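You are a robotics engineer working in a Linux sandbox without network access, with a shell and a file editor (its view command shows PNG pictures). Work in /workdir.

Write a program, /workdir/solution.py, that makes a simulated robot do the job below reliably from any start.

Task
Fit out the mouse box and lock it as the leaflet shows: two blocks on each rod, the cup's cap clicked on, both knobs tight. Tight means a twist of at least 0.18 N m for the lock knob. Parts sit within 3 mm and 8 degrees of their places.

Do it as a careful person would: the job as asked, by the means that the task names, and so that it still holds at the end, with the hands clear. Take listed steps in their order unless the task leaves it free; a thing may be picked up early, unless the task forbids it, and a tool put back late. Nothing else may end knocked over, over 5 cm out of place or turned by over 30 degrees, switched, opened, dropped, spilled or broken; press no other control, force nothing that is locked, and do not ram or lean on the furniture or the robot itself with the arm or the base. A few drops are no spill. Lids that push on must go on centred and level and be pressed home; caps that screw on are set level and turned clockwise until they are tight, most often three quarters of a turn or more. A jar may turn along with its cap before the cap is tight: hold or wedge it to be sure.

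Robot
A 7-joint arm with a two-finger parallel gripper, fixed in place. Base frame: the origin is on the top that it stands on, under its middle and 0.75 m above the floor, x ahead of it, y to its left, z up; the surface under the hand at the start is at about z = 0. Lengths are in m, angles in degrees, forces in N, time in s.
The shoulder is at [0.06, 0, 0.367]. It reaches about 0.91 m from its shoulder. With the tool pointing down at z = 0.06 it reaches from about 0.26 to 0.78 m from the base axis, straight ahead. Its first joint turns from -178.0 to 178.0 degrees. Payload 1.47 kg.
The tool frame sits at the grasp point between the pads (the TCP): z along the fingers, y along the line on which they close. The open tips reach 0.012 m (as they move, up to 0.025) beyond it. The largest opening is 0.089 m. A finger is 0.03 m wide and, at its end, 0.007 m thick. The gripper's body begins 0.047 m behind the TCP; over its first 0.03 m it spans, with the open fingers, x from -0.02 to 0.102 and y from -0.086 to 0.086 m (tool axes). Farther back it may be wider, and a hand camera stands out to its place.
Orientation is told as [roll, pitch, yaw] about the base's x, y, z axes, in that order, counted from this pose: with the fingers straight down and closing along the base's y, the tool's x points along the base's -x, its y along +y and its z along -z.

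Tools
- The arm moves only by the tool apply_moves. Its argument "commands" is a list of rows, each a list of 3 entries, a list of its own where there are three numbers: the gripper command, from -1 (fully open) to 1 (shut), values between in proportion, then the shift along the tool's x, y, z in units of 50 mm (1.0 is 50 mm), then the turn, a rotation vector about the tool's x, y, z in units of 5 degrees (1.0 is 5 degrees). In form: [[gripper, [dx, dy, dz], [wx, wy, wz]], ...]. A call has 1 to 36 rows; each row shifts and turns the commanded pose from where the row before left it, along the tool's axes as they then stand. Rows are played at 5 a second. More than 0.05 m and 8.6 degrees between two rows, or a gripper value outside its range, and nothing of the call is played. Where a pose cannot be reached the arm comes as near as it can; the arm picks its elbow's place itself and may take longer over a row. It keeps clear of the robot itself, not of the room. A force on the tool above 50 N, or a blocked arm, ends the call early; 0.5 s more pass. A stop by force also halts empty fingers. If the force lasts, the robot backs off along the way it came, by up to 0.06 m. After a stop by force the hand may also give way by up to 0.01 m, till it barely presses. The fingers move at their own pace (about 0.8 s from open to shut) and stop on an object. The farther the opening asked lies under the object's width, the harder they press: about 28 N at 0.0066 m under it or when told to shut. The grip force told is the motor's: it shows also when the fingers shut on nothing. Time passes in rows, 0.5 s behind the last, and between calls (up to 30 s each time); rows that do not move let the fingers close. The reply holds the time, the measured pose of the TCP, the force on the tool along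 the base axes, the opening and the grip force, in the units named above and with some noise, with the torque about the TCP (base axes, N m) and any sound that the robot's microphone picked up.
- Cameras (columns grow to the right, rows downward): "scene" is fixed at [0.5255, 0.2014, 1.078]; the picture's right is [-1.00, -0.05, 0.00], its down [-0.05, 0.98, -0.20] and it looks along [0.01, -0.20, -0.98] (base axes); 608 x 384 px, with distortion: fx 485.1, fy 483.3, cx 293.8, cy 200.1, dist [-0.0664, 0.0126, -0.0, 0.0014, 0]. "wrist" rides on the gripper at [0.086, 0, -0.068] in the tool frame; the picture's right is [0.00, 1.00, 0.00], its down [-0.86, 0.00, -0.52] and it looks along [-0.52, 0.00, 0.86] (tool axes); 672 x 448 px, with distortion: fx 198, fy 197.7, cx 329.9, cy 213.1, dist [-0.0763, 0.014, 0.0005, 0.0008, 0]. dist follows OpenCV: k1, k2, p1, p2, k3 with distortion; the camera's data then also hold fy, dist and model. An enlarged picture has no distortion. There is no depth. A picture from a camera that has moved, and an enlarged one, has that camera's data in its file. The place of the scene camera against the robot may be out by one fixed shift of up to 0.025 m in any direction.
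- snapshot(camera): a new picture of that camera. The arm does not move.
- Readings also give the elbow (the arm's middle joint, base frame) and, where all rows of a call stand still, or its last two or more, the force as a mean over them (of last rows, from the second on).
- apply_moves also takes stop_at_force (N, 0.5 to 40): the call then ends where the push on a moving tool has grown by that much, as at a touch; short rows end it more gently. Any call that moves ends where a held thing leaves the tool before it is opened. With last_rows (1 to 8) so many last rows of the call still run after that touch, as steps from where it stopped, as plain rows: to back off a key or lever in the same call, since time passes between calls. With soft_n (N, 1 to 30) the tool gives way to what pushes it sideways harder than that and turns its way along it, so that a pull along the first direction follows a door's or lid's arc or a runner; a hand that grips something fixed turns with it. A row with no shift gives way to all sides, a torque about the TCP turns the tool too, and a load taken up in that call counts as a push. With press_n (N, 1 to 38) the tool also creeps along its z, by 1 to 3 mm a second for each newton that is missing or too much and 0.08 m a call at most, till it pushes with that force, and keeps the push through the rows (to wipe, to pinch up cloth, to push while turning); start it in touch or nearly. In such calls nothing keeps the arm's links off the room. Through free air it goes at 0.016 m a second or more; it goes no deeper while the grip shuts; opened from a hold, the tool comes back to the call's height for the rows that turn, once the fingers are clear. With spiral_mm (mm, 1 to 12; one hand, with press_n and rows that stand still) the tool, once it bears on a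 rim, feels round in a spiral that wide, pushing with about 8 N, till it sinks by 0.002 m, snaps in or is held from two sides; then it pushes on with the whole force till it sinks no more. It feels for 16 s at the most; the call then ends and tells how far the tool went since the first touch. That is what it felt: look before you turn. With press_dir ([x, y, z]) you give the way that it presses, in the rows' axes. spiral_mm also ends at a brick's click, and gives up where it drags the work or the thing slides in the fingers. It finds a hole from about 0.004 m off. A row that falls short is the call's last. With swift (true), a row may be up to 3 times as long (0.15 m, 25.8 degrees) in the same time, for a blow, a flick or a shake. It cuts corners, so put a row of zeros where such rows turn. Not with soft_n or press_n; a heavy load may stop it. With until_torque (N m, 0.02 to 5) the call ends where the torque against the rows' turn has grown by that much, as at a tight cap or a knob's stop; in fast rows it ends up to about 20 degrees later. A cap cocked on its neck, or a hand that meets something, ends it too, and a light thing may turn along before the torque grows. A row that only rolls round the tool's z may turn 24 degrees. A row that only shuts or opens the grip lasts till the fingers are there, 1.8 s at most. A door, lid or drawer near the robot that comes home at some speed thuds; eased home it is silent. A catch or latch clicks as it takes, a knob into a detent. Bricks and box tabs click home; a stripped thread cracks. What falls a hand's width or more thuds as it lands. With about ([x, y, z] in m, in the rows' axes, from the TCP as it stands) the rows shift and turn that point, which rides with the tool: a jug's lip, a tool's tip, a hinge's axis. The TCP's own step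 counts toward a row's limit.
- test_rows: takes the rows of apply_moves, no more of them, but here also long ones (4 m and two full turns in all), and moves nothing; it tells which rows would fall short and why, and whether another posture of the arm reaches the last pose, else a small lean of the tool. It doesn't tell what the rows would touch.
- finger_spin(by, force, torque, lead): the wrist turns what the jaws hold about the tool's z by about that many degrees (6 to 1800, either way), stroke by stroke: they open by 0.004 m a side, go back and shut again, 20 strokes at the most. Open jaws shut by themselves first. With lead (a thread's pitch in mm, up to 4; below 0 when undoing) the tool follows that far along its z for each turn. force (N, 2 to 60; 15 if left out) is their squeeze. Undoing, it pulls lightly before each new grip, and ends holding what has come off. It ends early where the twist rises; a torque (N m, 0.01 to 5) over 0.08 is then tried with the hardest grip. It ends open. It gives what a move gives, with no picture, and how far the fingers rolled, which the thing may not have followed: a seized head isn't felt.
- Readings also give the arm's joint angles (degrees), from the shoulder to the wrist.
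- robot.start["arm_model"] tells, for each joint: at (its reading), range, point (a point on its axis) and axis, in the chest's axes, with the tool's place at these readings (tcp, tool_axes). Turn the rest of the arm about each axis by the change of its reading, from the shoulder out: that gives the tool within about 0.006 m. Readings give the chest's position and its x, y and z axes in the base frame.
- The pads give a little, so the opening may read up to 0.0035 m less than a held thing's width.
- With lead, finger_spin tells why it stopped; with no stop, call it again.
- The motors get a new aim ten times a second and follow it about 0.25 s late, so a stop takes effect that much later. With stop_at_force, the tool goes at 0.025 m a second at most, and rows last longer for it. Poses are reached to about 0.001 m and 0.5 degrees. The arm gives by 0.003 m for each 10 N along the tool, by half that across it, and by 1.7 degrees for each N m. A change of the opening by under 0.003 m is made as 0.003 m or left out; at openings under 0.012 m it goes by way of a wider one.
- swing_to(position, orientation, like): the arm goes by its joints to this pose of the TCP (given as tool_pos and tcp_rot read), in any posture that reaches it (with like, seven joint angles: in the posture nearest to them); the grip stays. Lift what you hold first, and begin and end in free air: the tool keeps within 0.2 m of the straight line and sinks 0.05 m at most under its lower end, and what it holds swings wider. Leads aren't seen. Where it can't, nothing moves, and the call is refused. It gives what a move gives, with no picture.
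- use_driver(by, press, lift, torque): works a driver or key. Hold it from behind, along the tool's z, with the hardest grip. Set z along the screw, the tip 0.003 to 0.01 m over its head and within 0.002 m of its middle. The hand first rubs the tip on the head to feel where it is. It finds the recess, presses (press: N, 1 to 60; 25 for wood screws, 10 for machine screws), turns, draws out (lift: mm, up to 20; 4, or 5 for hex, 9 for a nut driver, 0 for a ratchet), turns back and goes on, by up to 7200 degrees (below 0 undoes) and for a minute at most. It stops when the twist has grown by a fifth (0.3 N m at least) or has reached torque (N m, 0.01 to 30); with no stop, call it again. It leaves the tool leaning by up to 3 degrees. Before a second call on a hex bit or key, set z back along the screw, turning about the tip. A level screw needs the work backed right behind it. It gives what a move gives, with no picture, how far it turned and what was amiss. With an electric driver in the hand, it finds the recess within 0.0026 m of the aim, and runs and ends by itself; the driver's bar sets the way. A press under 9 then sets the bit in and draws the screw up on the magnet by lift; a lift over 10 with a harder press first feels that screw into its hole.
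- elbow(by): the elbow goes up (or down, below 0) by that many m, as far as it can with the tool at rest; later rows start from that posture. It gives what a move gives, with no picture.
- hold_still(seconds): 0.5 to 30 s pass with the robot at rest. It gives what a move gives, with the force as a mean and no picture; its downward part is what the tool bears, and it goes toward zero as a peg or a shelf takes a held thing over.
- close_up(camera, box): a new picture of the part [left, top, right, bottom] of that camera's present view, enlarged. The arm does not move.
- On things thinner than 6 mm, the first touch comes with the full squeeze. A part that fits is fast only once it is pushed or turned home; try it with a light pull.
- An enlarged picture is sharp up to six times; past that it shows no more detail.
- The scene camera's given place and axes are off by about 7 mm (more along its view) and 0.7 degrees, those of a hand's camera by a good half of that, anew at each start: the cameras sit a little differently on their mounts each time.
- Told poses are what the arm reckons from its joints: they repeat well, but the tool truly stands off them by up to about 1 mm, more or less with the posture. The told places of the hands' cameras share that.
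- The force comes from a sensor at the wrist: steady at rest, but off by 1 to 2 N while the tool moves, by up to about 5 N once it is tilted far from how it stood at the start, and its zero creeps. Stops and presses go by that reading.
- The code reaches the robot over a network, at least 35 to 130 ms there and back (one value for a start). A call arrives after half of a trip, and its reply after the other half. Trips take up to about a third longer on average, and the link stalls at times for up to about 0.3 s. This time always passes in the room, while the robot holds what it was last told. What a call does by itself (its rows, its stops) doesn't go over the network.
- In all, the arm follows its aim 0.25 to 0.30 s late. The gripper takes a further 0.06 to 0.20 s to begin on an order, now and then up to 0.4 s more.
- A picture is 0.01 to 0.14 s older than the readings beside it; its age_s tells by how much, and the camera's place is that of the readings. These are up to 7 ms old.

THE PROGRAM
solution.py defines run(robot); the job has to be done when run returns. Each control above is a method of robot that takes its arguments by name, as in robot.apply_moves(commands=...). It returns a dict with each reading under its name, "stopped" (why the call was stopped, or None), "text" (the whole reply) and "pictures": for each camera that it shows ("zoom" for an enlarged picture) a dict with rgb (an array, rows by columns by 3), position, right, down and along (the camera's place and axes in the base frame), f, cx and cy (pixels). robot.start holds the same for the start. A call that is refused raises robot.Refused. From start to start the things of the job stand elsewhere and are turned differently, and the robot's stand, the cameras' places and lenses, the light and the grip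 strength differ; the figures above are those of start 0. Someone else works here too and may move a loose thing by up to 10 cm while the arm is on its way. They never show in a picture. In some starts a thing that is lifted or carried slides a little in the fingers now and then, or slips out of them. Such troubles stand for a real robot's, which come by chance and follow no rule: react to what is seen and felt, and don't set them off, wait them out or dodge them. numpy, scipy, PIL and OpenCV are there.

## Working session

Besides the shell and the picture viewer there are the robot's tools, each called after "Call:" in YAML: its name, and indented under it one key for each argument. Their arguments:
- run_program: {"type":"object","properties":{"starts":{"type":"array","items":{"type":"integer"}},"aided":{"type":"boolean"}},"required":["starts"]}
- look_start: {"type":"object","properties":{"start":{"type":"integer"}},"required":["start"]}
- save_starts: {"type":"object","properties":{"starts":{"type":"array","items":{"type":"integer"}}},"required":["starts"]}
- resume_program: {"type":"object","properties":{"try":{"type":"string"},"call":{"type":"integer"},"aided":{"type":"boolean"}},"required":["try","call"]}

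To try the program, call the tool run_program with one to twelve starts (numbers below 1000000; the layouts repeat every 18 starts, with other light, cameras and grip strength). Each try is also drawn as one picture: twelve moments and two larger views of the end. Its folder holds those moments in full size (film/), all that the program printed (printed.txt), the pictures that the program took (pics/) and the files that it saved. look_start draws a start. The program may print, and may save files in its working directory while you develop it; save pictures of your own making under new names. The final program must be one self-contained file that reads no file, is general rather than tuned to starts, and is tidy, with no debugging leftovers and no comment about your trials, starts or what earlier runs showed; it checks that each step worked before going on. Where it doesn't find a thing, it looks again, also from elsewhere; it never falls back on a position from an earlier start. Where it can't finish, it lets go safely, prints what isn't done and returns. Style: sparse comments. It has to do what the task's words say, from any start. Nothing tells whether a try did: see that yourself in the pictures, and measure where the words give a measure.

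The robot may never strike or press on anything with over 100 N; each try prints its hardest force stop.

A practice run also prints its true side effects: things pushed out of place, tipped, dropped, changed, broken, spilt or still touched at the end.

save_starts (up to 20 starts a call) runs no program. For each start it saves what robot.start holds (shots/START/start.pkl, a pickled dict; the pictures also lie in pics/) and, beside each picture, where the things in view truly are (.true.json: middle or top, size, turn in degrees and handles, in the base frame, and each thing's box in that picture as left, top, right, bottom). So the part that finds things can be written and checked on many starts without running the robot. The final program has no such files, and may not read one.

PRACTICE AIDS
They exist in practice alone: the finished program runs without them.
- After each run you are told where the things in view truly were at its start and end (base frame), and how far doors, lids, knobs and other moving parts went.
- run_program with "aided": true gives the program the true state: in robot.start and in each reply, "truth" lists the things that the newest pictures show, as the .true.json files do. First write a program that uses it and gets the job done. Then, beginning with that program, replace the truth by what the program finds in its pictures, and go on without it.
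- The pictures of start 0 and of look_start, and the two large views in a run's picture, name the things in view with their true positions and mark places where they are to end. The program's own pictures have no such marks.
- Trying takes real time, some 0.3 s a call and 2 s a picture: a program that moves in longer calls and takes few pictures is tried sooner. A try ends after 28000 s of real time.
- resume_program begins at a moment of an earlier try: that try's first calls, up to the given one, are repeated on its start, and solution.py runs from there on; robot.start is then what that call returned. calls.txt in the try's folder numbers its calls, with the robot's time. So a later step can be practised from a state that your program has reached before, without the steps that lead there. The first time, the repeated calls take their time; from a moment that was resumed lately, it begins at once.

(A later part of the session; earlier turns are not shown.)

```bash
cd /workdir && sed -n 420,700p dev/src/60_job.py
```

```text
            self.held, self.in_hand = None, None
            arm.grip(pick.opening)
        arm.follow(line(arm.tool, above, 0.01) + [hover])
        self.lose(part, 'was not between the fingers')

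    def slid_poses(self, view, axes, thin):
        """Where the held part may have slid to in the fingers, each with how unlikely that is."""
        pose, pads = self.held.pose, apply(view.tool, 0.015 * UP)
        if thin:
            slides = np.outer(range(-18, 12, 2), way_out(view.tool))
        else:
            slides = grid(range(-12, 13, 4), [0], range(-12, 13, 3)) @ axes.T
            slides = slides[np.linalg.norm(slides, axis=1) < 14.5]
        return ([(0.06 + 0.002 * abs(slide[2]) + 0.008 * apart(slide, 0), moved(pose, slide * MM)) for slide in slides]
                + [(0.28, rigid(turn(by * axes[:, 1]), pads) @ moved(pose, -pads)) for by in (-14, -7, 7, 14)])

    def look_in_hand(self, view, may_have_slid):
        """Measures the held part, which shifts as the fingers close; tells whether it was made out."""
        part, relief, side = self.held, self.relief(), view.tool[:3, 1]
        part.pose = view.tool @ self.in_hand.pose
        if len(contours(part, view, relief)[0]) < 20:
            return True
        thin = self.width < 0.01  # then its size does not tell its distance
        sight = unit(across(part.at - view.eye, side))
        axes, best = np.c_[sight, side, np.cross(sight, side)], (-1, part.pose)
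        trials = [(0, part.pose)] + (self.slid_poses(view, axes, thin) if may_have_slid else [])
        for doubt, pose in sorted(trials, key=lambda trial: trial[0]):
            if best[0] < 0.95 - doubt:
                view.held = Body(part.kind, pose)
                shift = (0.3 if thin else 1.5 if doubt else 0.7, 1, 1)
                tilt = (3, 0.5, 3) if thin and doubt else (0.5, 1, 1.5) if doubt or not may_have_slid else 0.3
                reaches = (3, 2, 1.5, 1, 0.5) if thin and doubt else (2, 1.5, 1, 0.5)
                quality = fit(view.held, [view], relief, axes * shift, view.tool[:3, :3] * tilt, reaches) - doubt
                best = max(best, (quality, view.held.pose), key=lambda result: result[0])
        view.held = part
        if best[0] < 0.65 * part.kind.sure:
            return False
        part.pose, self.in_hand.pose = best[1], inverse(view.tool) @ best[1]
        return True

    def deliver(self, plan):
        """Carries the held part to the plan's seat, sets it in and lets go."""
        arm, part, seat = self.arm, self.held, plan.seat
        place = plan.goal.stand(plan.grip)
        lie = max(plan.goal.poses, key=lambda pose: (pose * (place.tool @ self.in_hand.pose))[:3, :3].sum())
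        anchor = self.anchor(seat)
        lie = inverse(anchor.pose) @ lie

        def goal():
            return anchor.pose @ lie @ inverse(self.in_hand.pose)

        for spiral in (4, 5, 7, 7):
            self.go(moved(goal(), (seat.entry + HOVER) * UP))
            view = arm.look(apply(arm.tool, self.in_hand.at) - 0.01 * UP, part.kind.size.max() / 2 + 0.035, part)
            if not self.look_in_hand(view, True) and seat.entry:
                raise Trouble(f'the {part.kind.name} cannot be made out in the hand')
            if anchor is self.box and part.kind not in (LID, KNOB):
                self.track_box(view)
            if apart(goal()[:3, 3], arm.tool[:3, 3]) < 0.015:
                mouth = self.mouth(seat, view, apply(goal(), self.in_hand.at))
                if self.set_down(seat, moved(goal(), mouth * (seat.guide is not ROD)), mouth * (seat.guide is ROD), spiral):
                    break
                arm.shift(max(0.0, goal()[2, 3] + seat.entry + HOVER - arm.tool[2, 3]) * UP, 0.01)
                self.check_hold()
        else:
            raise Trouble(f'the {part.kind.name} does not go in')
        self.let_go(place.opening)
        if not seat.entry:
            self.lose(part, 'was set down to be gripped anew')
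        pose = anchor.pose @ lie
        self.confirm(part, moved(pose, np.clip(part.at[2] - pose[2, 3], seat.proud / 2, seat.proud) * UP))

    def mouth(self, seat, view, centre):
        """How far the top of the seat's guide lies off the seat's middle."""
        bodies = self.parts + self.fixtures
        guide = next((body for body in bodies if body.kind is seat.guide and apart(body.at, centre) < 0.01), None)
        if guide is None:
            return np.zeros(3)
        if guide.kind in (STUD, CUP, ROD_HOLDER):
            trial = Body(guide.kind, guide.pose)
            if fit(trial, [view], self.relief(guide), (1.5, 1.5, 0.3), 0.1, (2, 1, 0.6)) > 0.5:
                guide.pose = trial.pose
        return (guide.top - centre) * [1, 1, 0]

    def set_down(self, seat, goal, offset, spiral):
        """Lowers the held part by feel, entering with an offset; tells whether it went in."""
        arm, force = self.arm, 5 if seat.kind is ROD else 7
        above, entry, engaged = (moved(goal, offset + (seat.entry + height) * UP) for height in (0.016, 0.003, -0.004))
        deepest = moved(goal, -0.005 * UP)
        arm.settle(above, 0.01)
        self.check_hold()
        arm.follow(line(above, entry, 0.004) + line(entry, engaged, 0.002) + line(engaged, deepest, 0.003), stop_at_force=force)
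        allowed = max(seat.proud + 0.0027, 0.35 * seat.entry) if seat.entry else 0.03
        early, gained, searched = arm.tool[2, 3] - goal[2, 3] - seat.entry, 1.0, False
        for _ in range(7):
            self.check_hold()
            height = arm.tool[2, 3] - goal[2, 3]
            if height <= allowed or searched and gained < 0.7 * MM:
                break
            if gained < 0.7 * MM:
                arm.bear_down([arm.tool] * 3, force + 3, spiral_mm=spiral)
                searched = True
            else:
                arm.shift(-(height + 0.005) * UP, 0.002, stop_at_force=force)
            gained = height - (arm.tool[2, 3] - goal[2, 3])
        if arm.tool[2, 3] - goal[2, 3] <= allowed:
            return True
        if seat.kind is ROD and 0.002 < abs(early) < 0.012:  # the height of the touch tells how far it is from the camera
            sight = unit(self.in_hand.at - arm.camera[:3, 3])
            self.in_hand.pose = moved(self.in_hand.pose, sight * early / max(-arm.tool[2, :3] @ sight, 0.5))
        return False

    def let_go(self, opening):
        arm = self.arm
        self.held.pose = arm.tool @ self.in_hand.pose
        self.held, self.in_hand = None, None
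        arm.grip(opening)
        clear = moved(arm.tool, 0.02 * way_out(arm.tool))
        arm.follow(line(arm.tool, clear, 0.01) + line(clear, moved(clear, 0.035 * UP), 0.02))

    def confirm(self, part, pose):
        """Checks by sight that a part sits in a pose."""
        arm, kind, at = self.arm, part.kind, pose[:3, 3]
        half, anchor = kind.size.max() / 2 + 0.035, self.anchor(part)
        part.pose, pose = pose, inverse(anchor.pose) @ pose
        if arm.tool[2, 3] > 0.125:
            arm.grip(FULL_GAP)
        for direction in (None,) * (kind is not BAFFLE) + self.sight_lines(part):
            view = arm.look(at, half) if direction is None else self.view(at, max(0.18, 2 * half), half, direction)
            if anchor is self.box and kind not in (LID, KNOB):
                self.track_box(view)
            part.pose = anchor.pose @ pose
            if self.refit(part, view, 2) > kind.sure and apart(part.at, apply(anchor.pose, pose[:3, 3])) < 0.003:
                return
        self.lose(part, 'is not where it was put')

    def fill(self, seat):
        loose = self.loose(seat.kind)
        if not loose:
            raise Lost(f'no {seat.kind.name} is in sight', seat.kind, seat.at)
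        part = min(loose, key=lambda part: self.plan(part, seat).cost - 30 * self.on_box(part) + apart(part.at, seat.at))
        self.deliver(self.fetch(part, seat))

    def press(self, part, seat, forces):
        """Sets the closed fingertips on a part with each of some forces; tells whether it clicked, and notes its height."""
        arm, heard = self.arm, False
        below = [other for other in self.parts if apart(other.at, part.at) < 0.01]
        tool = self.stand_over(np.r_[part.at[:2], seat.at[2] + part.kind.size[2] / 2], 0, below)
        self.go(moved(tool, 0.04 * UP))
        arm.grip(0)
        arm.settle(moved(tool, (seat.proud + 0.006) * UP))
        for force in forces:
            deepest = tool[:3, 3] - (0.004 + 0.0004 * force) * UP
            arm.shift(deepest - arm.tool[:3, 3], 0.002 if force > 5 else 0.001, stop_at_force=force)
            heard |= 'snap' in arm.reading['text'] or 'click' in arm.reading['text']
            proud = arm.tool[2, 3] - tool[2, 3]
            arm.shift(0.006 * UP)
        arm.shift(0.05 * UP)
        part.pose = moved(part.pose, (seat.at[2] + proud - part.at[2]) * UP)
        return heard

    def click_on(self, cap, seat):
        heard = self.press(cap, seat, (30, 3))
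        self.confirm(cap, cap.pose)
        if not heard and cap.at[2] - seat.at[2] > 0.0005:
            raise Trouble('the cap did not click on')

    def tighten(self, knob, seat):
        arm = self.arm
        tool = self.stand_over(knob.top - 0.01 * UP, KNOB.size[0], [knob])
        arm.opening = KNOB.size[0] + 0.012
        self.go(moved(tool, 0.03 * UP))
        arm.settle(moved(tool, 0.02 * UP))
        arm.shift(-0.02 * UP, 0.004, stop_at_force=8)
        for _ in range(5):
            arm.reading = self.robot.finger_spin(by=1080, force=15, torque=SNUG, lead=1.0)
            if arm.reading['stopped']:
                break
        tight = 'twist' in (arm.reading['stopped'] or '')
        if tight:
            arm.reading = self.robot.finger_spin(by=40, force=15, torque=TIGHT, lead=1.0)
        arm.grip(KNOB.size[0] + 0.012)
        arm.shift(0.03 * UP)
        self.press(knob, seat, (3,))
        if not tight or knob.at[2] - seat.at[2] > 0.002:
            self.confirm(knob, knob.pose)
            raise Trouble('the knob is not tight')

    def check_inside(self):
        """A last look at what the lid will hide."""
        view = self.view(apply(self.box.pose, 0.06 * UP), 0.2, 0.09)
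        self.track_box(view)
        for part in [part for part in self.parts if self.on_box(part) and part.kind in (BAFFLE, BLOCK, CAP)]:
            covered = any(other.kind is BLOCK and apart(other.at, part.at) < 0.01 and other.at[2] > part.at[2]
                          for other in self.parts)
            if not covered and self.refit(Body(part.kind, part.pose), view, 2) < 0.45:
                self.confirm(part, part.pose)
        self.checked = True

    def open_seats(self):
        return [seat for seat in self.seats() if not self.sitter(seat) or seat.proud and self.sitter(seat) not in self.driven]

    def step(self, seat):
        part = self.sitter(seat)
        if self.arm.flipped:
            self.arm.unwind()
        if not self.surveyed:
            self.find_box()
            self.survey()
        elif part:
            (self.click_on if part.kind is CAP else self.tighten)(part, seat)
            self.driven.add(part)
        elif seat.kind is LID and not self.checked:
            self.check_inside()
        else:
            self.fill(seat)

    def put_down(self):
        """Sets whatever the hand holds in a holder or on a free spot, or failing that on what lies below."""
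        part, relief = self.held, self.relief()
        grip = Grip(inverse(self.in_hand.pose), self.width, 0.0, 0)
        goals = [(detour, stop, Approach(self.arm, part.kind, stop.pose, relief, grip.hand[None, :3, :3], stop.headings))
                 for detour, stop in self.stops(part, relief)]
        detour, stop, goal = min(goals, key=lambda goal: goal[0] + goal[2].stand(grip).cost)
        try:
            if goal.stand(grip).tool is not None:
                return self.deliver(Plan(detour, part, grip, stop, None, goal))
            self.go(moved(self.arm.tool, (stop.at - apply(self.arm.tool, self.in_hand.at)) * [1, 1, 0]))
        except Lost:
            raise
        except Trouble as trouble:
            print(trouble)
        self.arm.shift(-self.arm.tool[2, 3] * UP, 0.004, stop_at_force=5)
        self.check_hold()
        self.let_go(min(self.width + 0.012, FULL_GAP))
        self.lose(part, 'was put down')

    def recover(self, trouble):
        """Empties the hand and finds what has been lost; tells whether the job can go on."""
        lost = None
        for _ in range(5):
            print(trouble)
            if isinstance(trouble, Missing):
                break
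            lost = trouble if isinstance(trouble, Lost) else lost
            try:
                if self.held:
                    self.put_down()
                elif lost:
                    self.hunt(lost)
                return True
            except (Trouble, self.robot.Refused) as another:
                trouble = another
        return False

    def work(self):
        """Takes the leaflet's steps in turn, as long as they make headway."""
        fewest, steps = len(self.seats()) + 1, 0
        while (seats := self.open_seats()) and steps < 14:
            fewest, steps = min(fewest, len(seats)), 1 if len(seats) < fewest else steps + 1
            try:
                self.step(seats[0])
            except (Trouble, self.robot.Refused) as trouble:
                if not self.recover(trouble):
                    return

    def withdraw(self):
        arm = self.arm
        if self.held:
            arm.shift(-arm.tool[2, 3] * UP, 0.004, stop_at_force=5)
            self.let_go(min(self.width + 0.012, FULL_GAP))
        arm.shift(max(0.0, 0.25 - arm.tool[2, 3]) * UP, 0.03)
        arm.grip(FULL_GAP)


def run(robot):
    job = Job(robot)
    job.work()
    job.withdraw()
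    left = [seat.kind.name for seat in job.open_seats()]
    print('Not done: ' + ', '.join(left) if left else 'The box is fitted out and locked.')
```

```bash
cd /workdir && cat dev/src/40_arm.py dev/src/50_plan.py
```

```text
# ---------------------------------------------------------------- the arm

class Arm:
    """The robot's controls in the bench frame. Every move starts from the measured pose."""

    def __init__(self, robot):
        self.robot, self.reading = robot, robot.start
        self.base, self.mount = np.eye(4), np.eye(4)
        self.opening = FULL_GAP
        self.lens = robot.start['pictures']['wrist']
        self.camera = inverse(self.tool) @ View(self.lens, self.base).pose
        model = robot.start['arm_model']
        _, shoulder, _, elbow, _, wrist, _ = np.array(model['point'])
        z, hand = np.array(model['axis'][6]), model['tcp'] - wrist
        self.shoulder = shoulder + robot.start['chest position']
        self.upper_arm, self.forearm = np.linalg.norm([elbow - shoulder, wrist - elbow], axis=1)
        self.hand_length, self.hand_offset = abs(hand @ z), np.linalg.norm(across(hand, z))

    @property
    def tool(self):
        R = Rotation.from_euler('xyz', self.reading['tcp_rot'], degrees=True).as_matrix() @ TOOL_DOWN
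        return self.base @ rigid(R, self.reading['tool_pos'])

    @property
    def gap(self):
        return self.reading['finger_gap']

    @property
    def flipped(self):
        """Whether the wrist has turned over, which takes the arm out of the postures that are planned with."""
        return abs(self.reading['joint angles'][4]) > 95

    def posture(self, at, z):
        """With the elbow up: the tool's x with the last joint at zero, the wrist's reach, twist and bend, and the elbow."""
        shoulder, flange = apply(self.base, self.shoulder), at - self.hand_length * z
        side = unit(np.cross(UP, flange - shoulder))
        hinge = side
        for _ in range(3):
            wrist = flange - self.hand_offset * unit(np.cross(z, hinge))
            reach, direction = np.linalg.norm(wrist - shoulder, axis=-1, keepdims=True), unit(wrist - shoulder)
            along = (self.upper_arm ** 2 - self.forearm ** 2 + reach ** 2) / (2 * reach)
            rise = np.sqrt((self.upper_arm ** 2 - along ** 2).clip(0))
            elbow = shoulder + along * direction + rise * unit(np.cross(direction, side))
            hinge = np.cross(unit(wrist - elbow), z)
            hinge = unit(hinge * np.sign(dot(hinge, side) + 0.1)[..., None] + 0.15 * side)
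        bend = 90 - angle(np.cross(side, wrist - elbow), z)
        return unit(np.cross(z, hinge)), reach[..., 0], angle(hinge, side), bend, elbow

    def rolled(self, at, z, roll):
        """The tool's orientation for a direction of the fingers and an angle of the last joint."""
        outward, roll = self.posture(at, z)[0], np.radians(roll)
        x = outward * np.cos(roll) + np.cross(z, outward) * np.sin(roll)
        return np.stack([x, np.cross(z, x), z], -1)

    def roll(self, at, R):
        outward = self.posture(at, R[..., 2])[0]
        return np.degrees(np.arctan2(-dot(outward, R[..., 1]), dot(outward, R[..., 0])))

    def strain(self, at, R):
        """How awkward poses are for the arm; infinite where they are out of its range."""
        roll, (_, reach, twist, bend, _) = self.roll(at, R), self.posture(at, R[..., 2])
        slack = self.upper_arm + self.forearm - reach
        cost = ((0.21 - reach).clip(0) / 0.04) ** 2 + ((0.06 - slack).clip(0) / 0.025) ** 2
        cost += ((twist - np.clip((reach - 0.18) * 250, 0, 45)).clip(0) / 25) ** 2 + ((22 - bend).clip(0) / 12) ** 2
        cost += ((abs(roll) - 120).clip(0) / 25) ** 2 + (roll / 400) ** 2 + abs(roll - self.reading['joint angles'][6]) / 1500
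        return np.where((reach > 0.14) & (slack > 0.008) & (abs(roll) < 160), cost, np.inf)

    def route(self, start, goal, relief, points, clearance, floor, step):
        """Poses from start to goal that keep some points of the tool above the relief and the last joint in range."""
        pivot = apply(self.base, self.shoulder) * [1, 1, 0]
        ends = np.array([start, goal])
        at, z = ends[:, :3, 3] - pivot, ends[:, :3, 2]
        rolls = self.roll(ends[:, :3, 3], ends[:, :3, :3])
        if np.allclose(start, self.tool):
            rolls[0] += 360 * round((self.reading['joint angles'][6] - rolls[0]) / 360)
        bearings = np.unwrap(np.arctan2(at[:, 1], at[:, 0]))
        count = int(max(apart(*at) / 0.008, abs(rolls[1] - rolls[0]) / 4, angle(*z) / 3)) + 2
        t = np.linspace(0, 1, count)[:, None]

        def between(a, b):
            return a + (b - a) * t

        bearing = between(*bearings)
        at = pivot + np.c_[between(*apart(at, 0)) * np.c_[np.cos(bearing), np.sin(bearing)], between(*at[:, 2])]
        R = self.rolled(at, unit(between(*z)), between(*rolls))
        swept = points @ R.transpose(0, 2, 1) + at[:, None]
        heights = at[:, 2] + np.maximum(relief.shortfall(swept, 10) + clearance, floor - swept[..., 2].min(1)).clip(0)
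        heights = np.minimum(np.maximum.accumulate(heights), np.maximum.accumulate(heights[::-1])[::-1])
        at[:, 2] = (heights - 0.012 * abs(np.arange(count) - np.arange(count)[:, None])).max(1)
        corners = [start, *map(rigid, R, at), goal]
        fine = [pose for a, b in zip(corners, corners[1:]) for pose in line(a, b, step / 4, 2)]
        poses = [start]
        for pose, following in zip(fine, fine[1:]):
            jump = inverse(poses[-1]) @ following
            corner = np.linalg.norm(np.cross(pose[:3, 3] - poses[-1][:3, 3], unit(following[:3, 3] - poses[-1][:3, 3]))) > 0.002
            if corner or np.linalg.norm(jump[:3, 3]) > step or np.linalg.norm(turn_vector(jump[:3, :3])) > 8:
                poses.append(pose)
        return poses[1:] + [goal]

    def rows(self, poses, start):
        command = float(np.clip(1 - 2 * self.opening / FULL_GAP, -1, 1))
        steps = [inverse(a) @ b for a, b in zip([start, *poses], poses)]
        return [[command, (step[:3, 3] / 0.05).tolist(), (turn_vector(step[:3, :3]) / 5).tolist()] for step in steps]

    def reaches(self, poses):
        poses = [poses[i] for i in np.unique(np.linspace(0, len(poses) - 1, 36).astype(int))]
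        try:
            return 'would fall short' not in self.robot.test_rows(commands=self.rows(poses, self.tool))
        except self.robot.Refused:
            return False

    def follow(self, poses, **options):
        """Plays the poses; returns why the arm stopped, if it did."""
        rows = self.rows(poses, self.tool)
        for i in range(0, len(rows), 36):
            self.reading = self.robot.apply_moves(commands=rows[i:i + 36], **options)
            if self.reading['stopped']:
                return self.reading['stopped']
        return None

    def shift(self, by, step=0.02, **options):
        return self.follow(line(self.tool, moved(self.tool, by), step), **options)

    def settle(self, goal, step=0.02):
        """Goes straight to a pose nearby and trims the error that is left."""
        for _ in range(3):
            stopped = self.follow(line(self.tool, goal, step))
            error = inverse(goal) @ self.tool
            if stopped or (np.linalg.norm(error[:3, 3]) < 0.35 * MM and np.linalg.norm(turn_vector(error[:3, :3])) < 0.25):
                return stopped
        return None

    def bear_down(self, poses, force, **options):
        """Plays the poses while pushing straight down."""
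        return self.follow(poses, press_n=force, press_dir=(-self.tool[2, :3]).tolist(), **options)

    def grip(self, opening):
        self.opening = opening
        self.follow([self.tool])

    def raise_elbow(self):
        tool = self.tool
        sag = self.posture(tool[:3, 3], tool[:3, 2])[-1][2] - apply(self.base, self.reading['elbow'])[2]
        if sag > 0.03:
            self.reading = self.robot.elbow(by=float(sag))

    def unwind(self):
        """Lifts the hand and brings the arm into a plain posture, with the fingers down."""
        self.shift(max(0.0, 0.25 - self.tool[2, 3]) * UP, 0.03)
        at = np.array(self.reading['tool_pos']) * [1, 1, 0]
        bearing = float(np.degrees(np.arctan2(at[1], at[0])))
        try:
            self.reading = self.robot.swing_to(position=(unit(at) * 0.45 + 0.32 * UP).tolist(), orientation=[0, 0, bearing + 180],
                                               like=[bearing, 0, 0, 115, 0, 65, 0])
        except self.robot.Refused:
            self.raise_elbow()

    def look(self, point=None, half=None, held=None):
        """A view from the hand: all of it, or enlarged to reach so far from a point."""
        height, width = self.lens['rgb'].shape[:2]
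        box = np.array([0, 0, width, height])
        if point is not None:
            v = apply(inverse(self.tool @ self.camera @ self.mount), point)
            depth = max(v[2], 0.03)
            slope = (v[:2] / depth).clip(-1.6, 1.6)
            bend = np.polyval([self.lens['dist'][1], self.lens['dist'][0], 1], slope @ slope)
            reach = half * self.lens['f'] / depth * np.sqrt(1 + slope @ slope)
            size = np.clip(reach, height / 12, height / 2) * np.array([width / height, 1])
            centre = np.clip(slope * bend * self.lens['f'] + [self.lens['cx'], self.lens['cy']], size, box[2:] - size)
            box = np.r_[centre - size, centre + size]
        picture = self.robot.close_up(camera='wrist', box=[int(round(edge)) for edge in box])['pictures']['zoom']
        return View(picture, self.base, self.mount, self.tool, self.gap, held)


# ---------------------------------------------------------------- choosing a grip

@dataclass(eq=False)
class Grip:
    """hand is the tool's pose in the part's frame; way numbers its orientation."""
    hand: np.ndarray
    width: float
    cost: float
    way: int


@dataclass
class Stand:
    """The hand at a part: what it costs, the tool's pose and the fingers' opening."""
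    cost: float
    tool: np.ndarray = None
    opening: float = None


def pad_inset(x, back):
    """How far inside a pad's edge a point lies, by its distance from the middle and behind the tip."""
    side, tip = 0.015 - abs(x), np.minimum(back, 0.036 - back)
    corner = 0.004 - np.hypot((0.004 - side).clip(0), (0.004 - back).clip(0))
    return np.where((side < 0.004) & (back < 0.004), corner, np.minimum(side, tip))


@functools.cache
def grips_of(kind):
    """All fair grips on a kind of part, and their orientations."""
    grips, ways = [], []
    for pinch in kind.pinches:
        half, low, high = pinch.patch
        large = min(2 * half, high - low) > 0.015
        patch = grid(span(-half, half, (3 if half > 0.01 else 1) * MM), [0], span(low, high, (3 if large else 1) * MM))
        tip = tip_reach(pinch.width)
        for pitch in pinch.pitches:
            R = turn(pitch * EY) @ TOOL_DOWN
            x, _, z = (patch @ R).T
            first, step = np.ceil((x.max() + 0.012) / 0.002), 4 if half > 0.02 else 1
            offsets = grid(0.002 * step * np.arange(-(first // step), first // step + 1) + round(x.mean(), 3),
                           z.min() + np.arange(2, min(np.ptp(z) / MM + 12, 36), 2 if large else 1) * MM)
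            sideways, back = x - offsets[:, :1], offsets[:, 1:] - z
            inset = pad_inset(sideways, back)
            on = inset > 0.3 * MM
            length = np.hypot(*(np.where(on, v, -1).max(1) - np.where(on, v, 1).min(1) for v in (sideways, back)))
            middle = (sideways * on).sum(1) / np.maximum(on.sum(1), 1)
            costs = (0.4 * abs(back.max(1) - pinch.bite) / pinch.bite + 3 * (1 - length / 0.007).clip(0)
                     + 3 * (1 - inset.max(1) / 0.005).clip(0) + 30 * abs(middle) + 30 * abs(offsets[:, 0]))
            places = np.c_[offsets[:, 0], np.zeros(len(offsets)), offsets[:, 1] - tip] @ R.T
            lowest = places[:, 2] + tip * R[2, 2] - 0.015 * abs(R[2, 0])
            fair = (on.sum(1) > 2) & (inset.max(1) > 1.2 * MM) & (lowest > pinch.lowest)
            grips += [Grip(rigid(pinch.frame) @ rigid(R, at), pinch.width, cost, len(ways))
                      for at, cost in zip(places[fair], costs[fair])]
            ways.append(pinch.frame @ R)
    return grips, np.array(ways)


@functools.cache
def swept_points(width, opening):
    """The open hand with the closed fingertips: a few points at the tips, and all."""
    closed = hand_points(width)
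    tips = closed[closed[:, 2] > tip_reach(width) - 0.005]
    return tips[::3], np.vstack([tips, hand_points(opening)])


def way_out(tool):
    """The steepest direction in which a part passes between the open fingers."""
    return unit(across(UP, tool[..., :3, 1]))


def crowding(tools, points, relief):
    """How tight it is for the hand at each pose; infinite where it does not fit."""
    swept = carried(points, tools)
    if abs(tools[:, 2, 1]).max() > 0.1:
        swept = np.hstack([swept, swept[:, ::3] + 0.02 * way_out(tools)[:, None]])
    room = -relief.shortfall(swept, 1)
    cost = np.where(room > 0.3 * MM, 0.6 * (1 - room / (2.5 * MM)).clip(0), np.inf)
    fits = np.isfinite(cost)
    for margin, penalty in ((2, 1.0), (4, 0.6), (7, 0.2)):
        cost[fits] += penalty * (relief.shortfall(swept[fits], margin) > -0.3 * MM)
    return cost


class Approach:
    """The hand's ways of standing at one pose of a part."""

    def __init__(self, arm, kind, pose, relief, ways, headings=(0,)):
        turns = (turn(np.outer(headings, UP))[:, None] @ pose[:3, :3] @ kind.symmetries).reshape(-1, 3, 3)
        self.poses, self.relief = np.array([rigid(R, pose[:3, 3]) for R in turns]), relief
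        R = turns @ ways[:, None]
        lean, skew = angle(R[..., 2], -UP), abs(90 - angle(R[..., 1], UP))
        costs = (lean / 32) ** 2 + (skew / 15) ** 2 + arm.strain(pose[:3, 3] - 0.025 * R[..., 2], R)
        self.costs = np.where((lean < 68) & (skew < 50), costs, np.inf)
        self.least = self.costs.min(1)
        self.eye, self.known = arm.camera[:, 3], {}

    def stand(self, grip):
        if grip not in self.known:
            self.known[grip] = self.find_stand(grip)
        return self.known[grip]

    def find_stand(self, grip):
        costs, best = self.costs[grip.way], Stand(np.inf)
        order = np.argsort(costs)[:min(48, np.isfinite(costs).sum())]
        tools, costs = self.poses[order] @ grip.hand, costs[order]
        for slack, penalty in ((0.012, 0), (0.0055, 1)):
            opening = float(np.clip(grip.width + slack, 0.0125, FULL_GAP))
            tips, points = swept_points(grip.width, opening)
            left = np.flatnonzero(costs + penalty < best.cost)
            for some in (tips, points[::9]):
                left = left[np.isfinite(crowding(tools[left], some, self.relief))] if len(left) else left
            for group in np.array_split(left, len(left) // 6 + 1):
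                if len(group) and costs[group[0]] + penalty < best.cost:
                    total = costs[group] + penalty + crowding(tools[group], points, self.relief)
                    total += 0.5 * self.relief.hides(self.poses[order[group], :3, 3], tools[group, :3] @ self.eye)
                    if total.min() < best.cost:
                        best = Stand(total.min(), tools[group[total.argmin()]], opening)
        return best

    def rule_out(self, tool, ways):
        """Drops the orientations near one that the arm cannot take."""
        R = self.poses[:, :3, :3] @ ways[:, None]
        self.costs[(R * tool[:3, :3]).sum((-1, -2)) > 1 + 2 * np.cos(np.radians(16))] = np.inf
        self.least, self.known = self.costs.min(1), {}


def best_grip(grips, start, goal, limit):
    """The cheapest grip under a limit that suits both ends of a carry: its cost, and the grip or None."""
    bounds = np.array([grip.cost + start.least[grip.way] + goal.least[grip.way] for grip in grips])
    best = None
    for i in np.argsort(bounds):
        if bounds[i] > limit - 0.05:
            break
        cost = grips[i].cost + start.stand(grips[i]).cost
        if cost + goal.least[grips[i].way] < limit and cost + goal.stand(grips[i]).cost < limit:
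            limit, best = cost + goal.stand(grips[i]).cost, grips[i]
    return limit, best


def fingertip_poses(arm, part, relief):
    """The best poses of the closed hand on top of a part, and their costs."""
    hand = hand_points(0)
    turns = Rotation.from_euler('yxz', grid([-20, 0, 20], [-20, 0, 20], range(0, 360, 15)), degrees=True).as_matrix() @ TOOL_DOWN
    offsets = disc(0, 0, 0, 0.0188, 0.0063)
    tools = np.array([rigid(R, part.at + offset - tip_reach(0) * R[:, 2]) for R in turns for offset in offsets])
    alone = Relief.level(-1).plus([part.cloud])
    tools[:, 2, 3] += alone.shortfall(carried(hand[:150], tools))
    costs = np.tile(apart(offsets, 0), len(turns)) / 0.008 + angle(tools[:, :3, 2], -UP) / 15
    costs += arm.strain(tools[:, :3, 3], tools[:, :3, :3]) + crowding(tools, hand[::9], relief)
    order = np.argsort(costs)[:min(100, np.isfinite(costs).sum())]
    return tools[order], costs[order]


def plan_drags(arm, part, relief):
    """Ways to slide a part to where it can be gripped, the best first: the tool's pose on it, and the change."""
    kind, (grips, ways), (tools, costs) = part.kind, grips_of(part.kind), fingertip_poses(arm, part, relief)
    unhindered = Approach(arm, kind, part.pose, Relief.level(part.hull[:, 2].min()), ways)
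    grips = [best_grip([grip for grip in grips if grip.width == width], unhindered, unhindered, 20)[1]
             for width in {pinch.width for pinch in kind.pinches}]
    grips, cloud, drags = [grip for grip in grips if grip], part.cloud[::len(part.cloud) // 600], []

    def jammed(points):
        return (relief.under(points) > points[:, 2] + 0.002).mean()

    spins = (0, 1.5, -1.5, 5, -5, 12, -12) if kind in (ROD, BAFFLE) else (0,)
    for heading, spin in itertools.product(range(0, 360, 20), spins) if len(tools) else ():
        total = costs
        for count in range(16):
            change = moved(rigid(at=part.at), count * 0.004 * turn(heading * UP) @ EX, turn(count * spin * UP)) @ rigid(at=-part.at)
            points, left = apply(change, cloud), np.isfinite(total)
            total = total.copy()
            total[left] = np.maximum(total[left], costs[left] + crowding(change @ tools[left], hand_points(0)[::3], relief))
            if jammed(points) > jammed(cloud) + 0.005 or np.isinf(total).all() or abs(count * spin) > 75:
                break
            if count % 3 == 0 < count:
                there = Approach(arm, kind, change @ part.pose, relief, ways)
                clutter = sum(relief.under(points, margin).mean() for margin in (6, 15, 28))
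                cost = best_grip(grips, there, there, 16)[0] + 150 * clutter + 0.5 * total.min() + 0.1 * count
                drags.append((cost, tools[total.argmin()], change))
    return [drag[1:] for drag in sorted(drags, key=lambda drag: drag[0])]
```

```bash
cd /workdir && cat dev/src/35_search.py; cat dev/drop.py; cat dev/trace.py
```

```text
# ---------------------------------------------------------------- searching for parts

def batches(count):
    return np.array_split(np.arange(count), count // 6000 + 1)


def shows_top(body, view, relief):
    """Whether the face that is turned to the camera has the cup's brown lure or the cap's ring of eight dots."""
    ring = apply(body.pose, circle(0, 0, np.sign(body.axis @ (view.eye - body.at)) * body.kind.size[2] / 2, 0.01)[:, :3])
    seen = np.flatnonzero(view.sees(ring, relief))
    if len(seen) < 16:
        return False
    grey, steel = (sample(view.channel(name), view.project(ring[seen])) for name in ('grey', 'steel'))
    if body.kind is CUP:
        return (steel < -0.3).mean() > 0.3
    return abs(np.mean((grey - grey.mean()) * np.exp(16j * np.pi * seen / len(ring)))) > 0.035


def wrong_way_up(body, views, relief):
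    facing = np.array([body.axis @ unit(view.eye - body.at) for view in views])
    tops = np.array([shows_top(body, view, relief) for view in views])
    return (tops & (facing < -0.3)).any() or facing.max() > 0.6 and not tops.any()


def unsteadiness(body, relief):
    """0 for a pose that can last; more for one that floats, would topple or is sunk in something."""
    cloud = body.cloud
    heights = relief.under(cloud)
    sunk = max(0, (np.minimum(heights, BOARD_TOP) - cloud[:, 2]).max())
    touching = cloud[relief.under(cloud, 3) > cloud[:, 2] + sunk - 0.003]
    if not len(touching):
        return 1
    overhang = -cv2.pointPolygonTest(cv2.convexHull(np.float32(touching[:, :2] / MM)), tuple(body.at[:2] / MM), True)
    excess = max(0, overhang - 1.5) + max(0, sunk / MM - 2)
    foot = cloud[cloud[:, 2].argmin()]
    if body.kind is ROD and (body.tilt > 10 or foot[2] > 0.025):  # rims and ledges look like a rod but would not hold one
        excess += max(0, (foot[2] - relief.under(foot + circle(0, 0, 0, 0.006, 8)[:, :3]).min()) / MM - 10)
    return (0.12 if body.kind is ROD else 0.03) * excess + max(0, (heights > cloud[:, 2] + 0.002).mean() - 0.3)


class Search:
    """Scores many poses of one kind of part near a point against some views, leaving out what is known."""

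    def __init__(self, kind, views, relief, known, centre, radius):
        self.kind, self.views, self.relief, self.centre, self.radius = kind, views, relief, centre, radius
        known = [body for body in known if body.kind is kind or not kind.colour and body.kind not in (LID, ROD_HOLDER)]
        self.free = [view.clear * (1 - view.cover(known)) for view in views]
        self.depths = [free * view.depths(relief) for view, free in zip(views, self.free)]
        self.masks = [free * cv2.GaussianBlur(view.cue(kind, centre), (0, 0), 1.5)
                      for view, free in zip(views, self.free) if kind is not ROD_HOLDER]
        self.random = np.random.default_rng(0)

    def votes(self, R, at, blur):
        """For each pose, how well its edges and its colour agree with what is in sight."""
        kind, sums = self.kind, np.zeros((2, 2, len(at)))
        sketch, weights = kind.sketch[:, :6].astype(np.float32), kind.sketch[:, 6] / (kind.sketch[:, 6] > 0).sum()
        waist = sum(kind.pinches[0].patch[1:]) / 2
        for i, view in enumerate(self.views):
            grain = np.dstack([view.blurred_grain(blur, self.centre), self.depths[i]])
            colour = np.dstack([self.masks[i], self.depths[i]]) if self.masks else None
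            for some in batches(len(at)):
                centres, frames = apply(inverse(view.pose), at[some]), view.pose[:3, :3].T @ R[some]
                if kind.round:
                    axes = frames[..., 2] * -np.sign(dot(frames[..., 2], centres))[:, None]
                    centres = centres + (frames[..., 2] - axes) * waist
                    near = unit(across(-centres, axes))
                    frames = np.stack([np.cross(near, axes), near, axes], -1)
                centres, frames = centres.astype(np.float32)[..., None], frames.astype(np.float32)

                def project(points):
                    v = frames @ points.T.astype(np.float32) + centres
                    depth = np.maximum(v[:, 2], 0.01)
                    return (v[:, :2] / depth[:, None] * view.f).transpose(0, 2, 1) + view.centre.astype(np.float32), depth

                pixels, depth = project(sketch[:, :3])
                values = sample(grain, pixels)
                seen = values[..., 2] > depth - 0.004
                votes = agreement(values, project(sketch[:, :3] + MM * sketch[:, 3:])[0] - pixels) * seen
                sums[0][:, some] += np.where(weights > 0, votes, votes.clip(0)) @ weights, seen @ weights.clip(0)
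                if self.masks:
                    pixels, depth = project(kind.core)
                    values = sample(colour, pixels)
                    seen = values[..., 1] > depth - 0.004
                    sums[1][:, some] += (values[..., 0] * seen).mean(1), seen.mean(1)
        return sums[:, 0] / np.maximum(sums[:, 1], 0.3 + 0.25 * len(self.views))

    def score(self, R, at, blur):
        return [1, 0.6] @ self.votes(R, at, blur)

    def merit(self, body):
        return self.score(body.pose[None, :3, :3], body.at[None], 0.6 * MM)[0]

    def quality(self, body, flat):
        """Fits a body to its edges; the share that match, less what speaks against it."""
        share = fit(body, self.views, self.relief, *(((2, 2, 0.1), (0.05, 0.05, 2)) if flat else (2, 4)), (2, 1, 0.6))
        edges, colour = self.votes(body.pose[None, :3, :3], body.at[None], 0.6 * MM)[:, 0]
        if self.masks and (self.kind is not ROD or body.tilt > 30):
            share *= min(1, colour / 0.6)
        if self.kind is ROD:
            in_sight = np.mean([len(contours(body, view, self.relief)[0]) for view in self.views])
            share *= np.clip(edges / 0.3, 0, 1) * min(1, in_sight / 40)
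        if self.kind in (CUP, CAP) and wrong_way_up(body, self.views, self.relief):
            share -= 0.15
        return share - 0.05 * (not flat) - unsteadiness(body, self.relief)

    def bench(self, spots):
        """The height of the board or the table, whichever a part at each spot rests on."""
        return BOARD_TOP * (self.relief.under(spots, 8) > 0)

    def flat(self, tilts=(0,)):
        """Poses that rest flat at some tilts; for a coloured part, only near its colour."""
        kind = self.kind
        spots = disc(*self.centre[:2], 0, self.radius, (2 if kind.round else 8 if kind is LID else 3) * MM)
        spots[:, 2] = np.maximum(self.relief.under(spots), self.bench(spots))
        spots = spots[(spots[:, 1] > BOARD[2] - 0.015) & (spots[:, 2] < 0.095)]
        coloured = np.full(len(spots), not self.masks)
        for view, mask in zip(self.views, self.masks):
            blobs = cv2.morphologyEx((mask > 0.5).astype(np.uint8), cv2.MORPH_OPEN, None)
            distance = sample(cv2.distanceTransform(1 - blobs, cv2.DIST_L2, 3), view.project(spots + kind.size.min() / 2 * UP))
            coloured |= distance < {LID: 0.05, ROD: 0.002}.get(kind, 0.012) * view.scale(self.centre)
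        poses = []
        for tilt in tilts:
            endwise = kind.round and tilt != 90
            headings = [0] if endwise else range(0, 180 if kind.round or kind.either_way_up else 360, 10 if kind.round else 6)
            at = spots[coloured | (kind is ROD and endwise)]
            for R in turn(np.outer(headings, UP)) @ turn(tilt * EX):
                poses.append((np.tile(R, (len(at), 1, 1)), at - (kind.hull @ R[2]).min() * UP))
        return map(np.concatenate, zip(*poses))

    def askew(self, seats, count=60000):
        """Poses of all sorts that lean on something or stick in a seat."""
        kind, random, poses = self.kind, self.random, []
        cloud = kind.cloud
        probes = np.vstack([cloud[random.integers(len(cloud), size=30)], kind.hull[::len(kind.hull) // 16 + 1]]) * 0.93
        for i, view in enumerate(self.views):
            pixels = grid(*map(np.arange, view.rgb.shape[:2]))[:, ::-1]
            weights = cv2.distanceTransform(np.uint8((self.masks or self.free)[i] > 0.5), cv2.DIST_L2, 3).ravel()
            weights = weights.clip(0, 0.01 * view.scale(self.centre)) ** 2.0
            weights *= apart(view.on_level(pixels, self.centre[2]), self.centre) < self.radius + 0.01
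            for _ in batches(count // len(self.views) * weights.any()) if weights.any() else ():
                through = pixels[random.choice(len(pixels), 6000, p=weights / weights.sum(dtype=float))]
                tilts = np.degrees(np.arccos(random.uniform(0.4 if kind is LID else -1, 1, 6000)))
                spins = np.where(random.random(6000) < 0.5, random.choice([0, 90, 180, 270], 6000), random.uniform(0, 360, 6000))
                R = Rotation.from_euler('zxz', np.c_[spins, tilts, random.uniform(0, 360, 6000)], degrees=True).as_matrix()
                middle, z = R @ kind.core.mean(0), random.uniform(0.01, 0.09, (6000, 1))
                for _ in range(2):
                    at = view.on_level(through, z) - middle
                    at[:, 2] += self.relief.shortfall(probes @ R.transpose(0, 2, 1) + at[:, None], 5 * (kind is LID))
                    z = (at + middle)[:, 2:].clip(0, 0.13)
                poses.append((R, at))
        for seat in seats:
            R = turn(random.normal(0, (12, 12, 3), (6000, 3)) * random.random((6000, 1)) * 2) @ seat.pose[:3, :3]
            foot = seat.at + (random.uniform(0, seat.entry, (6000, 1)) - kind.size[2] / 2) * UP
            poses.append((R, foot + R[..., 2] * kind.size[2] / 2 + random.normal(0, 2 * MM, (6000, 3))))
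        return map(np.concatenate, zip(*poses)) if poses else ((), ())

    def anyhow(self, seats=()):
        """The best matches, however the part may lie."""
        found = self.best(*self.flat(self.kind.rests), True, 4)
        for quality, body in self.best(*self.askew(seats), False, 5):
            found.append((quality, next((other for _, other in found if alike(body, other, 0.004, 5)), body)))
        for _, body in sorted(found, key=lambda lead: -lead[0])[:3 * (self.kind in LOOKALIKES)]:
            other = Body(self.kind, body.pose @ LOOKALIKES[self.kind])
            found.append((self.quality(other, abs((body.tilt + 1) % 90 - 1) < 0.5), other))
        return sorted(found, key=lambda lead: -lead[0])

    def best(self, R, at, flat, count):
        """Refines the likeliest poses that lie apart; returns their qualities and bodies, the best first."""
        if not len(at):
            return []
        kind, found = self.kind, []
        coarse, lever = (1.2 if kind.round else 6 if kind is LID else 3) * MM, kind.size.max() / 2
        order = np.argsort(-self.score(R, at, coarse))[:3000]
        cells = np.round(np.c_[at[order] / (5 * coarse), R[order, :, 2] * 3])
        order = order[np.sort(np.unique(cells, axis=0, return_index=True)[1])[:30 if flat else 120]]
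        R, at, each = R[order], at[order], np.arange(len(order))
        for size in coarse * np.array([2, 2, 1.5, 1.5, 1, 1, 0.6, 0.4]):
            noise = self.random.normal(0, size, (2, len(at), 40, 3)) * np.linspace(0, 1, 40)[:, None]
            turns = turn(np.degrees(noise[0] / lever).reshape(-1, 3) * (UP if flat else 1.5)).reshape(-1, 40, 3, 3) @ R[:, None]
            places = at[:, None] + noise[1] * [1, 1, not flat]
            places[..., 2] += flat * (self.bench(places) - self.bench(at)[:, None])
            scores = self.score(turns.reshape(-1, 3, 3), places.reshape(-1, 3), size / 2).reshape(-1, 40)
            R, at, scores = (values[each, scores.argmax(1)] for values in (turns, places, scores))
        while len(found) < count and scores.max() > (0.3 if kind.colour else 0.06):
            body = Body(kind, rigid(R[scores.argmax()], at[scores.argmax()]))
            scores[(np.linalg.norm(at - body.at, axis=1) < 0.012) & (R[..., 2] @ body.pose[:3, 2] > 0.95)] = -1
            if kind is LID:  # its long edges match even where it is far out along them
                shifts = np.outer(np.arange(-0.06, 0.06, 0.002), body.pose[:3, 0])
                body.pose = moved(body.pose, shifts[likeness(body, self.views, self.relief, shifts, 2 * MM).argmax()])
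            found.append((self.quality(body, flat), body))
        return sorted(found, key=lambda lead: -lead[0])


# ======== drop injector (development only)
_DROP = dict(baffle=0.5, rod=0.7, block=0.3, cup=0.6, cap=0.6, lid=0.3, knob=0.5)
_T.cap = 1700; _T.rng = None; _T.done = set(); _T.skip = set()
def _key(seat): return seat.kind.name, int(round(seat.at[0] / 0.06)), int(round(seat.at[2] / 0.016 - 0.2)) * (seat.kind is BLOCK)
def _inject(fn, n, k):
    if 'go' not in [f.name for f in traceback.extract_stack()[-6:]] or not _T.job.held: return fn(**k)
    rows = k['commands']; f = _T.drop; _T.drop = None
    i = int(f * len(rows)); o = float(np.clip(1 - 2 * (_T.job.width + 0.016) / FULL_GAP, -1, 1)); z = [[0, 0, 0], [0, 0, 0]]
    rows = rows[:i] + [[o, *r[1:]] for r in (rows[i:] + [[0, *z]] * 3)[:3]] + [[1.0, *z]] * 4
    _log('INJECT', _T.job.held.kind.name, '%.2f' % f); builtins.print('[%d] INJECT %s %.2f' % (_T.n, _T.job.held.kind.name, f))
    if len(rows) > 36: fn(commands=rows[:-8]); _T.n += 1; rows = rows[-8:]
    r = fn(commands=rows); r['stopped'] = 'left the tool'; return r
_deliver = Job.deliver
def _dl(s, plan):
    if _T.rng is None: _T.rng = np.random.default_rng(int(s.robot.start['pictures']['wrist']['rgb'].astype(np.int64).sum()))
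    key = _key(plan.seat)
    if s.on_box(plan.seat) and key not in _T.done:
        _T.done.add(key)
        if _T.rng.random() < _DROP.get(plan.part.kind.name, 0): _T.drop = float(max(_T.rng.uniform(0.05, 1), _T.rng.uniform(-0.5, 1)))
    return _deliver(s, plan)
Job.deliver = _dl
_open = Job.open_seats
Job.open_seats = lambda s: [seat for seat in _open(s) if _key(seat) not in _T.skip]
def _work(self):
    self.find_box(); self.survey()
    last, steps = None, 0
    while (seats := self.open_seats()):
        steps = steps + 1 if last == _key(seats[0]) else 1; last = _key(seats[0]); ok = steps < 12
        if ok:
            try: self.step(seats[0])
            except (Trouble, self.robot.Refused) as trouble: ok = self.recover(trouble)
        if not ok:
            print('GIVEN UP', last); _T.skip.add(last)
            if last[0] in ('rod', 'block'): _T.skip |= {_key(s) for s in self.seats() if s.kind is BLOCK and _key(s)[1] == last[1]}
            if last[0] == 'cup': _T.skip.add(('cap', 0, 0))
            if last[0] == 'lid' or self.held: return
            self.checked = True
Job.work = _work


# ======== development tracer (not part of the final program)
import resource, pickle, time, traceback, builtins
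np.set_printoptions(precision=1, suppress=True, linewidth=200)
_NAMES = {'baffle': 'baffle', 'rod': 'bait rod', 'block': 'bait block', 'cup': 'lure cup', 'cap': 'vented cap', 'knob': 'lock knob', 'lid': 'box lid'}
class _T: n = 0; truth = None; job = None; views = []; f = None; depth = 0; t0 = 0; notes = []; drop = None; carries = 0; cap = 900
def _log(*a):
    builtins.print('%3d %4.0f' % (_T.n, time.process_time()), ' ' * _T.depth, *a, file=_T.f, flush=True)
def print(*a):
    _log('PRINT', *a); builtins.print('[%d]' % _T.n, *a)
class _Proxy:
    def __init__(s, r): s._r = r; s.start = r.start; s.Refused = r.Refused
    def __getattr__(s, n):
        fn = getattr(s._r, n)
        def call(**k):
            if _T.n > _T.cap: raise RuntimeError('call cap')
            r = _inject(fn, n, k) if n == 'apply_moves' and _T.drop else fn(**k); _T.n += 1
            if n == 'close_up' and r.get('truth') is not None: t = r['truth']; _T.truth = t['things'] if isinstance(t, dict) else t
            if n == 'test_rows':
                if 'would fall short' in r: _log('test_rows', r['text'][:200].replace('\n', ' '))
            elif n != 'close_up':
                ex = [x for x in r['text'].split('\n') if x.split(':')[0] not in ('clock', 'tool_pos', 'tcp_rot', 'contact_force', 'torque', 'finger_gap', 'finger_force', 'joint angles', 'elbow', 'chest position', 'chest axes', "joints allow a turn about the tool's z of")]
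                p = apply(_T.job.arm.base, r['tool_pos']) * 1e3
                _log('.', n[:5], len(k.get('commands', [])), {a: b for a, b in k.items() if a not in ('commands', 'press_dir')} or '', p, 'F', r['contact_force'], 'gap %.1f' % (r['finger_gap'] * 1e3), 'J', np.round(r['joint angles']).astype(int).tolist(), 'el %.2f' % r['elbow'][2], ex or '')
            return r
        return call
def _inject(fn, n, k): return fn(**k)
def _err(b):
    if not _T.truth or b.kind.name not in _NAMES: return ''
    B = _T.job.arm.base; c = [(apply(B, t['centre']) - (0.010 * UP if b.kind is LID else 0), t) for t in _T.truth if t['name'] == _NAMES[b.kind.name]]
    if not c: return 'truth none'
    p, t = min(c, key=lambda c: np.linalg.norm(c[0] - b.at)); return 'err %s tilt %s' % ((b.at - p) * 1e3, t.get('tilt'))
def _b(b): return '%s %s tilt %.1f %s' % (b.kind.name, b.at * 1e3, b.tilt, _err(b))
def _wrap(cls, name, before=None, after=None):
    fn = getattr(cls, name)
    def w(s, *a, **k):
        if before: _log(name, before(s, *a, **k)); _T.depth += 1
        try: r = fn(s, *a, **k)
        finally: _T.depth -= bool(before)
        if after: _log(name, '->', after(s, r, *a, **k))
        return r
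    setattr(cls, name, w)
def _look(s, v, *a, **k):
    j = _T.job
    _T.views.append(dict(n=_T.n, base=s.base.copy(), mount=s.mount.copy(), tool=v.tool, gap=v.gap, truth=_T.truth, box=j.box.pose, caller=[f.name for f in traceback.extract_stack()[-9:] if f.name not in ('w', '_look', '<lambda>')],
                         parts=[(b.kind.name, b.pose.copy(), b is j.held) for b in j.parts + j.fixtures], in_hand=j.in_hand.pose.copy() if j.in_hand else None))
    pickle.dump(_T.views, open('views.pkl', 'wb')); return 'pic %d f %.0f' % (_T.n, v.f)
_wrap(Arm, 'look', None, _look)
_wrap(Job, 'survey_box', lambda s, r: r[:3, 3], lambda s, r, *a: '%s base %s yaw %.2f tilt %s mount %s %s' % (r, inverse(s.arm.base)[:3, 3] * 1e3, -turn_vector(s.arm.base[:3, :3])[2], turn_vector(s.box.pose[:3, :3]) * 10, s.arm.mount[:3, 3] * 1e3, turn_vector(s.arm.mount[:3, :3])))
_wrap(Job, 'track_box', None, lambda s, r, v: '%s %.2f q %.2f' % (s.box.at * 1e3, turn_vector(s.box.pose[:3, :3])[2], match(s.box, [v], s.relief())))
_wrap(Search, 'best', None, lambda s, r, R, at, up, c: '%s %s n=%d ' % (s.kind.name, 'standing' if up else 'fallen', len(at)) + '; '.join('%.2f %s t%.0f' % (q, (b.at * 1e3).round(), b.tilt) for q, b in r[:6]))
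_wrap(Job, 'press', None, lambda s, r, b, seat, f: '%s proud %.1f' % (r, (b.at[2] - seat.at[2]) * 1e3))
_wrap(Job, 'verify', None, lambda s, r, b: r)
_wrap(Job, 'note', None, lambda s, r, b: _b(b))
_wrap(Job, 'refit', None, lambda s, r, b, *a: '%.2f %s' % (r, _b(b)))
_wrap(Job, 'look_in_hand', None, lambda s, r, v, j: '%s %.2f hand %s axis %s %s' % (r, match(s.held, [v], s.relief()), s.in_hand.at * 1e3, s.in_hand.pose[:3, 2] * 57.3, _b(s.held)))
_wrap(Job, 'reachable', None, lambda s, p, *a: 'cost %.1f to %s w %.0f in hand %s lean %.0f open %.0f/%.0f' % (p.cost, p.seat.at * 1e3, p.grip.width * 1e3, inverse(p.grip.hand)[:3, 3] * 1e3, angle(p.pick.tool[:3, 2], -UP), p.pick.opening * 1e3, p.goal.stand(p.grip).opening * 1e3))
_wrap(Job, 'mouth', None, lambda s, r, *a: r * 1e3)
_wrap(Job, 'set_down', lambda s, seat, g, o, sp: g[:3, 3] * 1e3, lambda s, r, seat, g, o, sp: '%s off %s' % (r, (s.arm.tool[:3, 3] - g[:3, 3]) * 1e3))
_wrap(Job, 'drag', lambda s, b: _b(b), lambda s, r, b: b.at * 1e3)
for _n in ('fetch', 'confirm', 'click_on', 'tighten'): _wrap(Job, _n, lambda s, b, *a: _b(b))
_wrap(Job, 'deliver', lambda s, p: p.part.kind.name)
_wrap(Job, 'hunt', lambda s, l: (l.kind.name, l.near * 1e3), lambda s, r, l: _b(s.parts[-1]))
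_wrap(Job, 'inspect', lambda s, k, p, r, top, h: (k.kind.name, p * 1e3, r), lambda s, r, *a: r[1] and '%.2f %s' % (r[0], _b(r[1])))
for _n in ('survey', 'check_inside', 'put_down'): _wrap(Job, _n, lambda s: '')
_init = Job.__init__
def _new(s, robot): _T.job = s; _init(s, robot)
Job.__init__ = _new
_run = run
def run(robot):
    _T.f = open('log.txt', 'w')
    try: _run(_Proxy(robot))
    except Exception: _log(traceback.format_exc()); builtins.print(traceback.format_exc()[-700:])
    builtins.print('calls', _T.n, 'pics', len(_T.views), 'cpu %.0f' % time.process_time(), 'rss', resource.getrusage(resource.RUSAGE_SELF).ru_maxrss // 1024)
```

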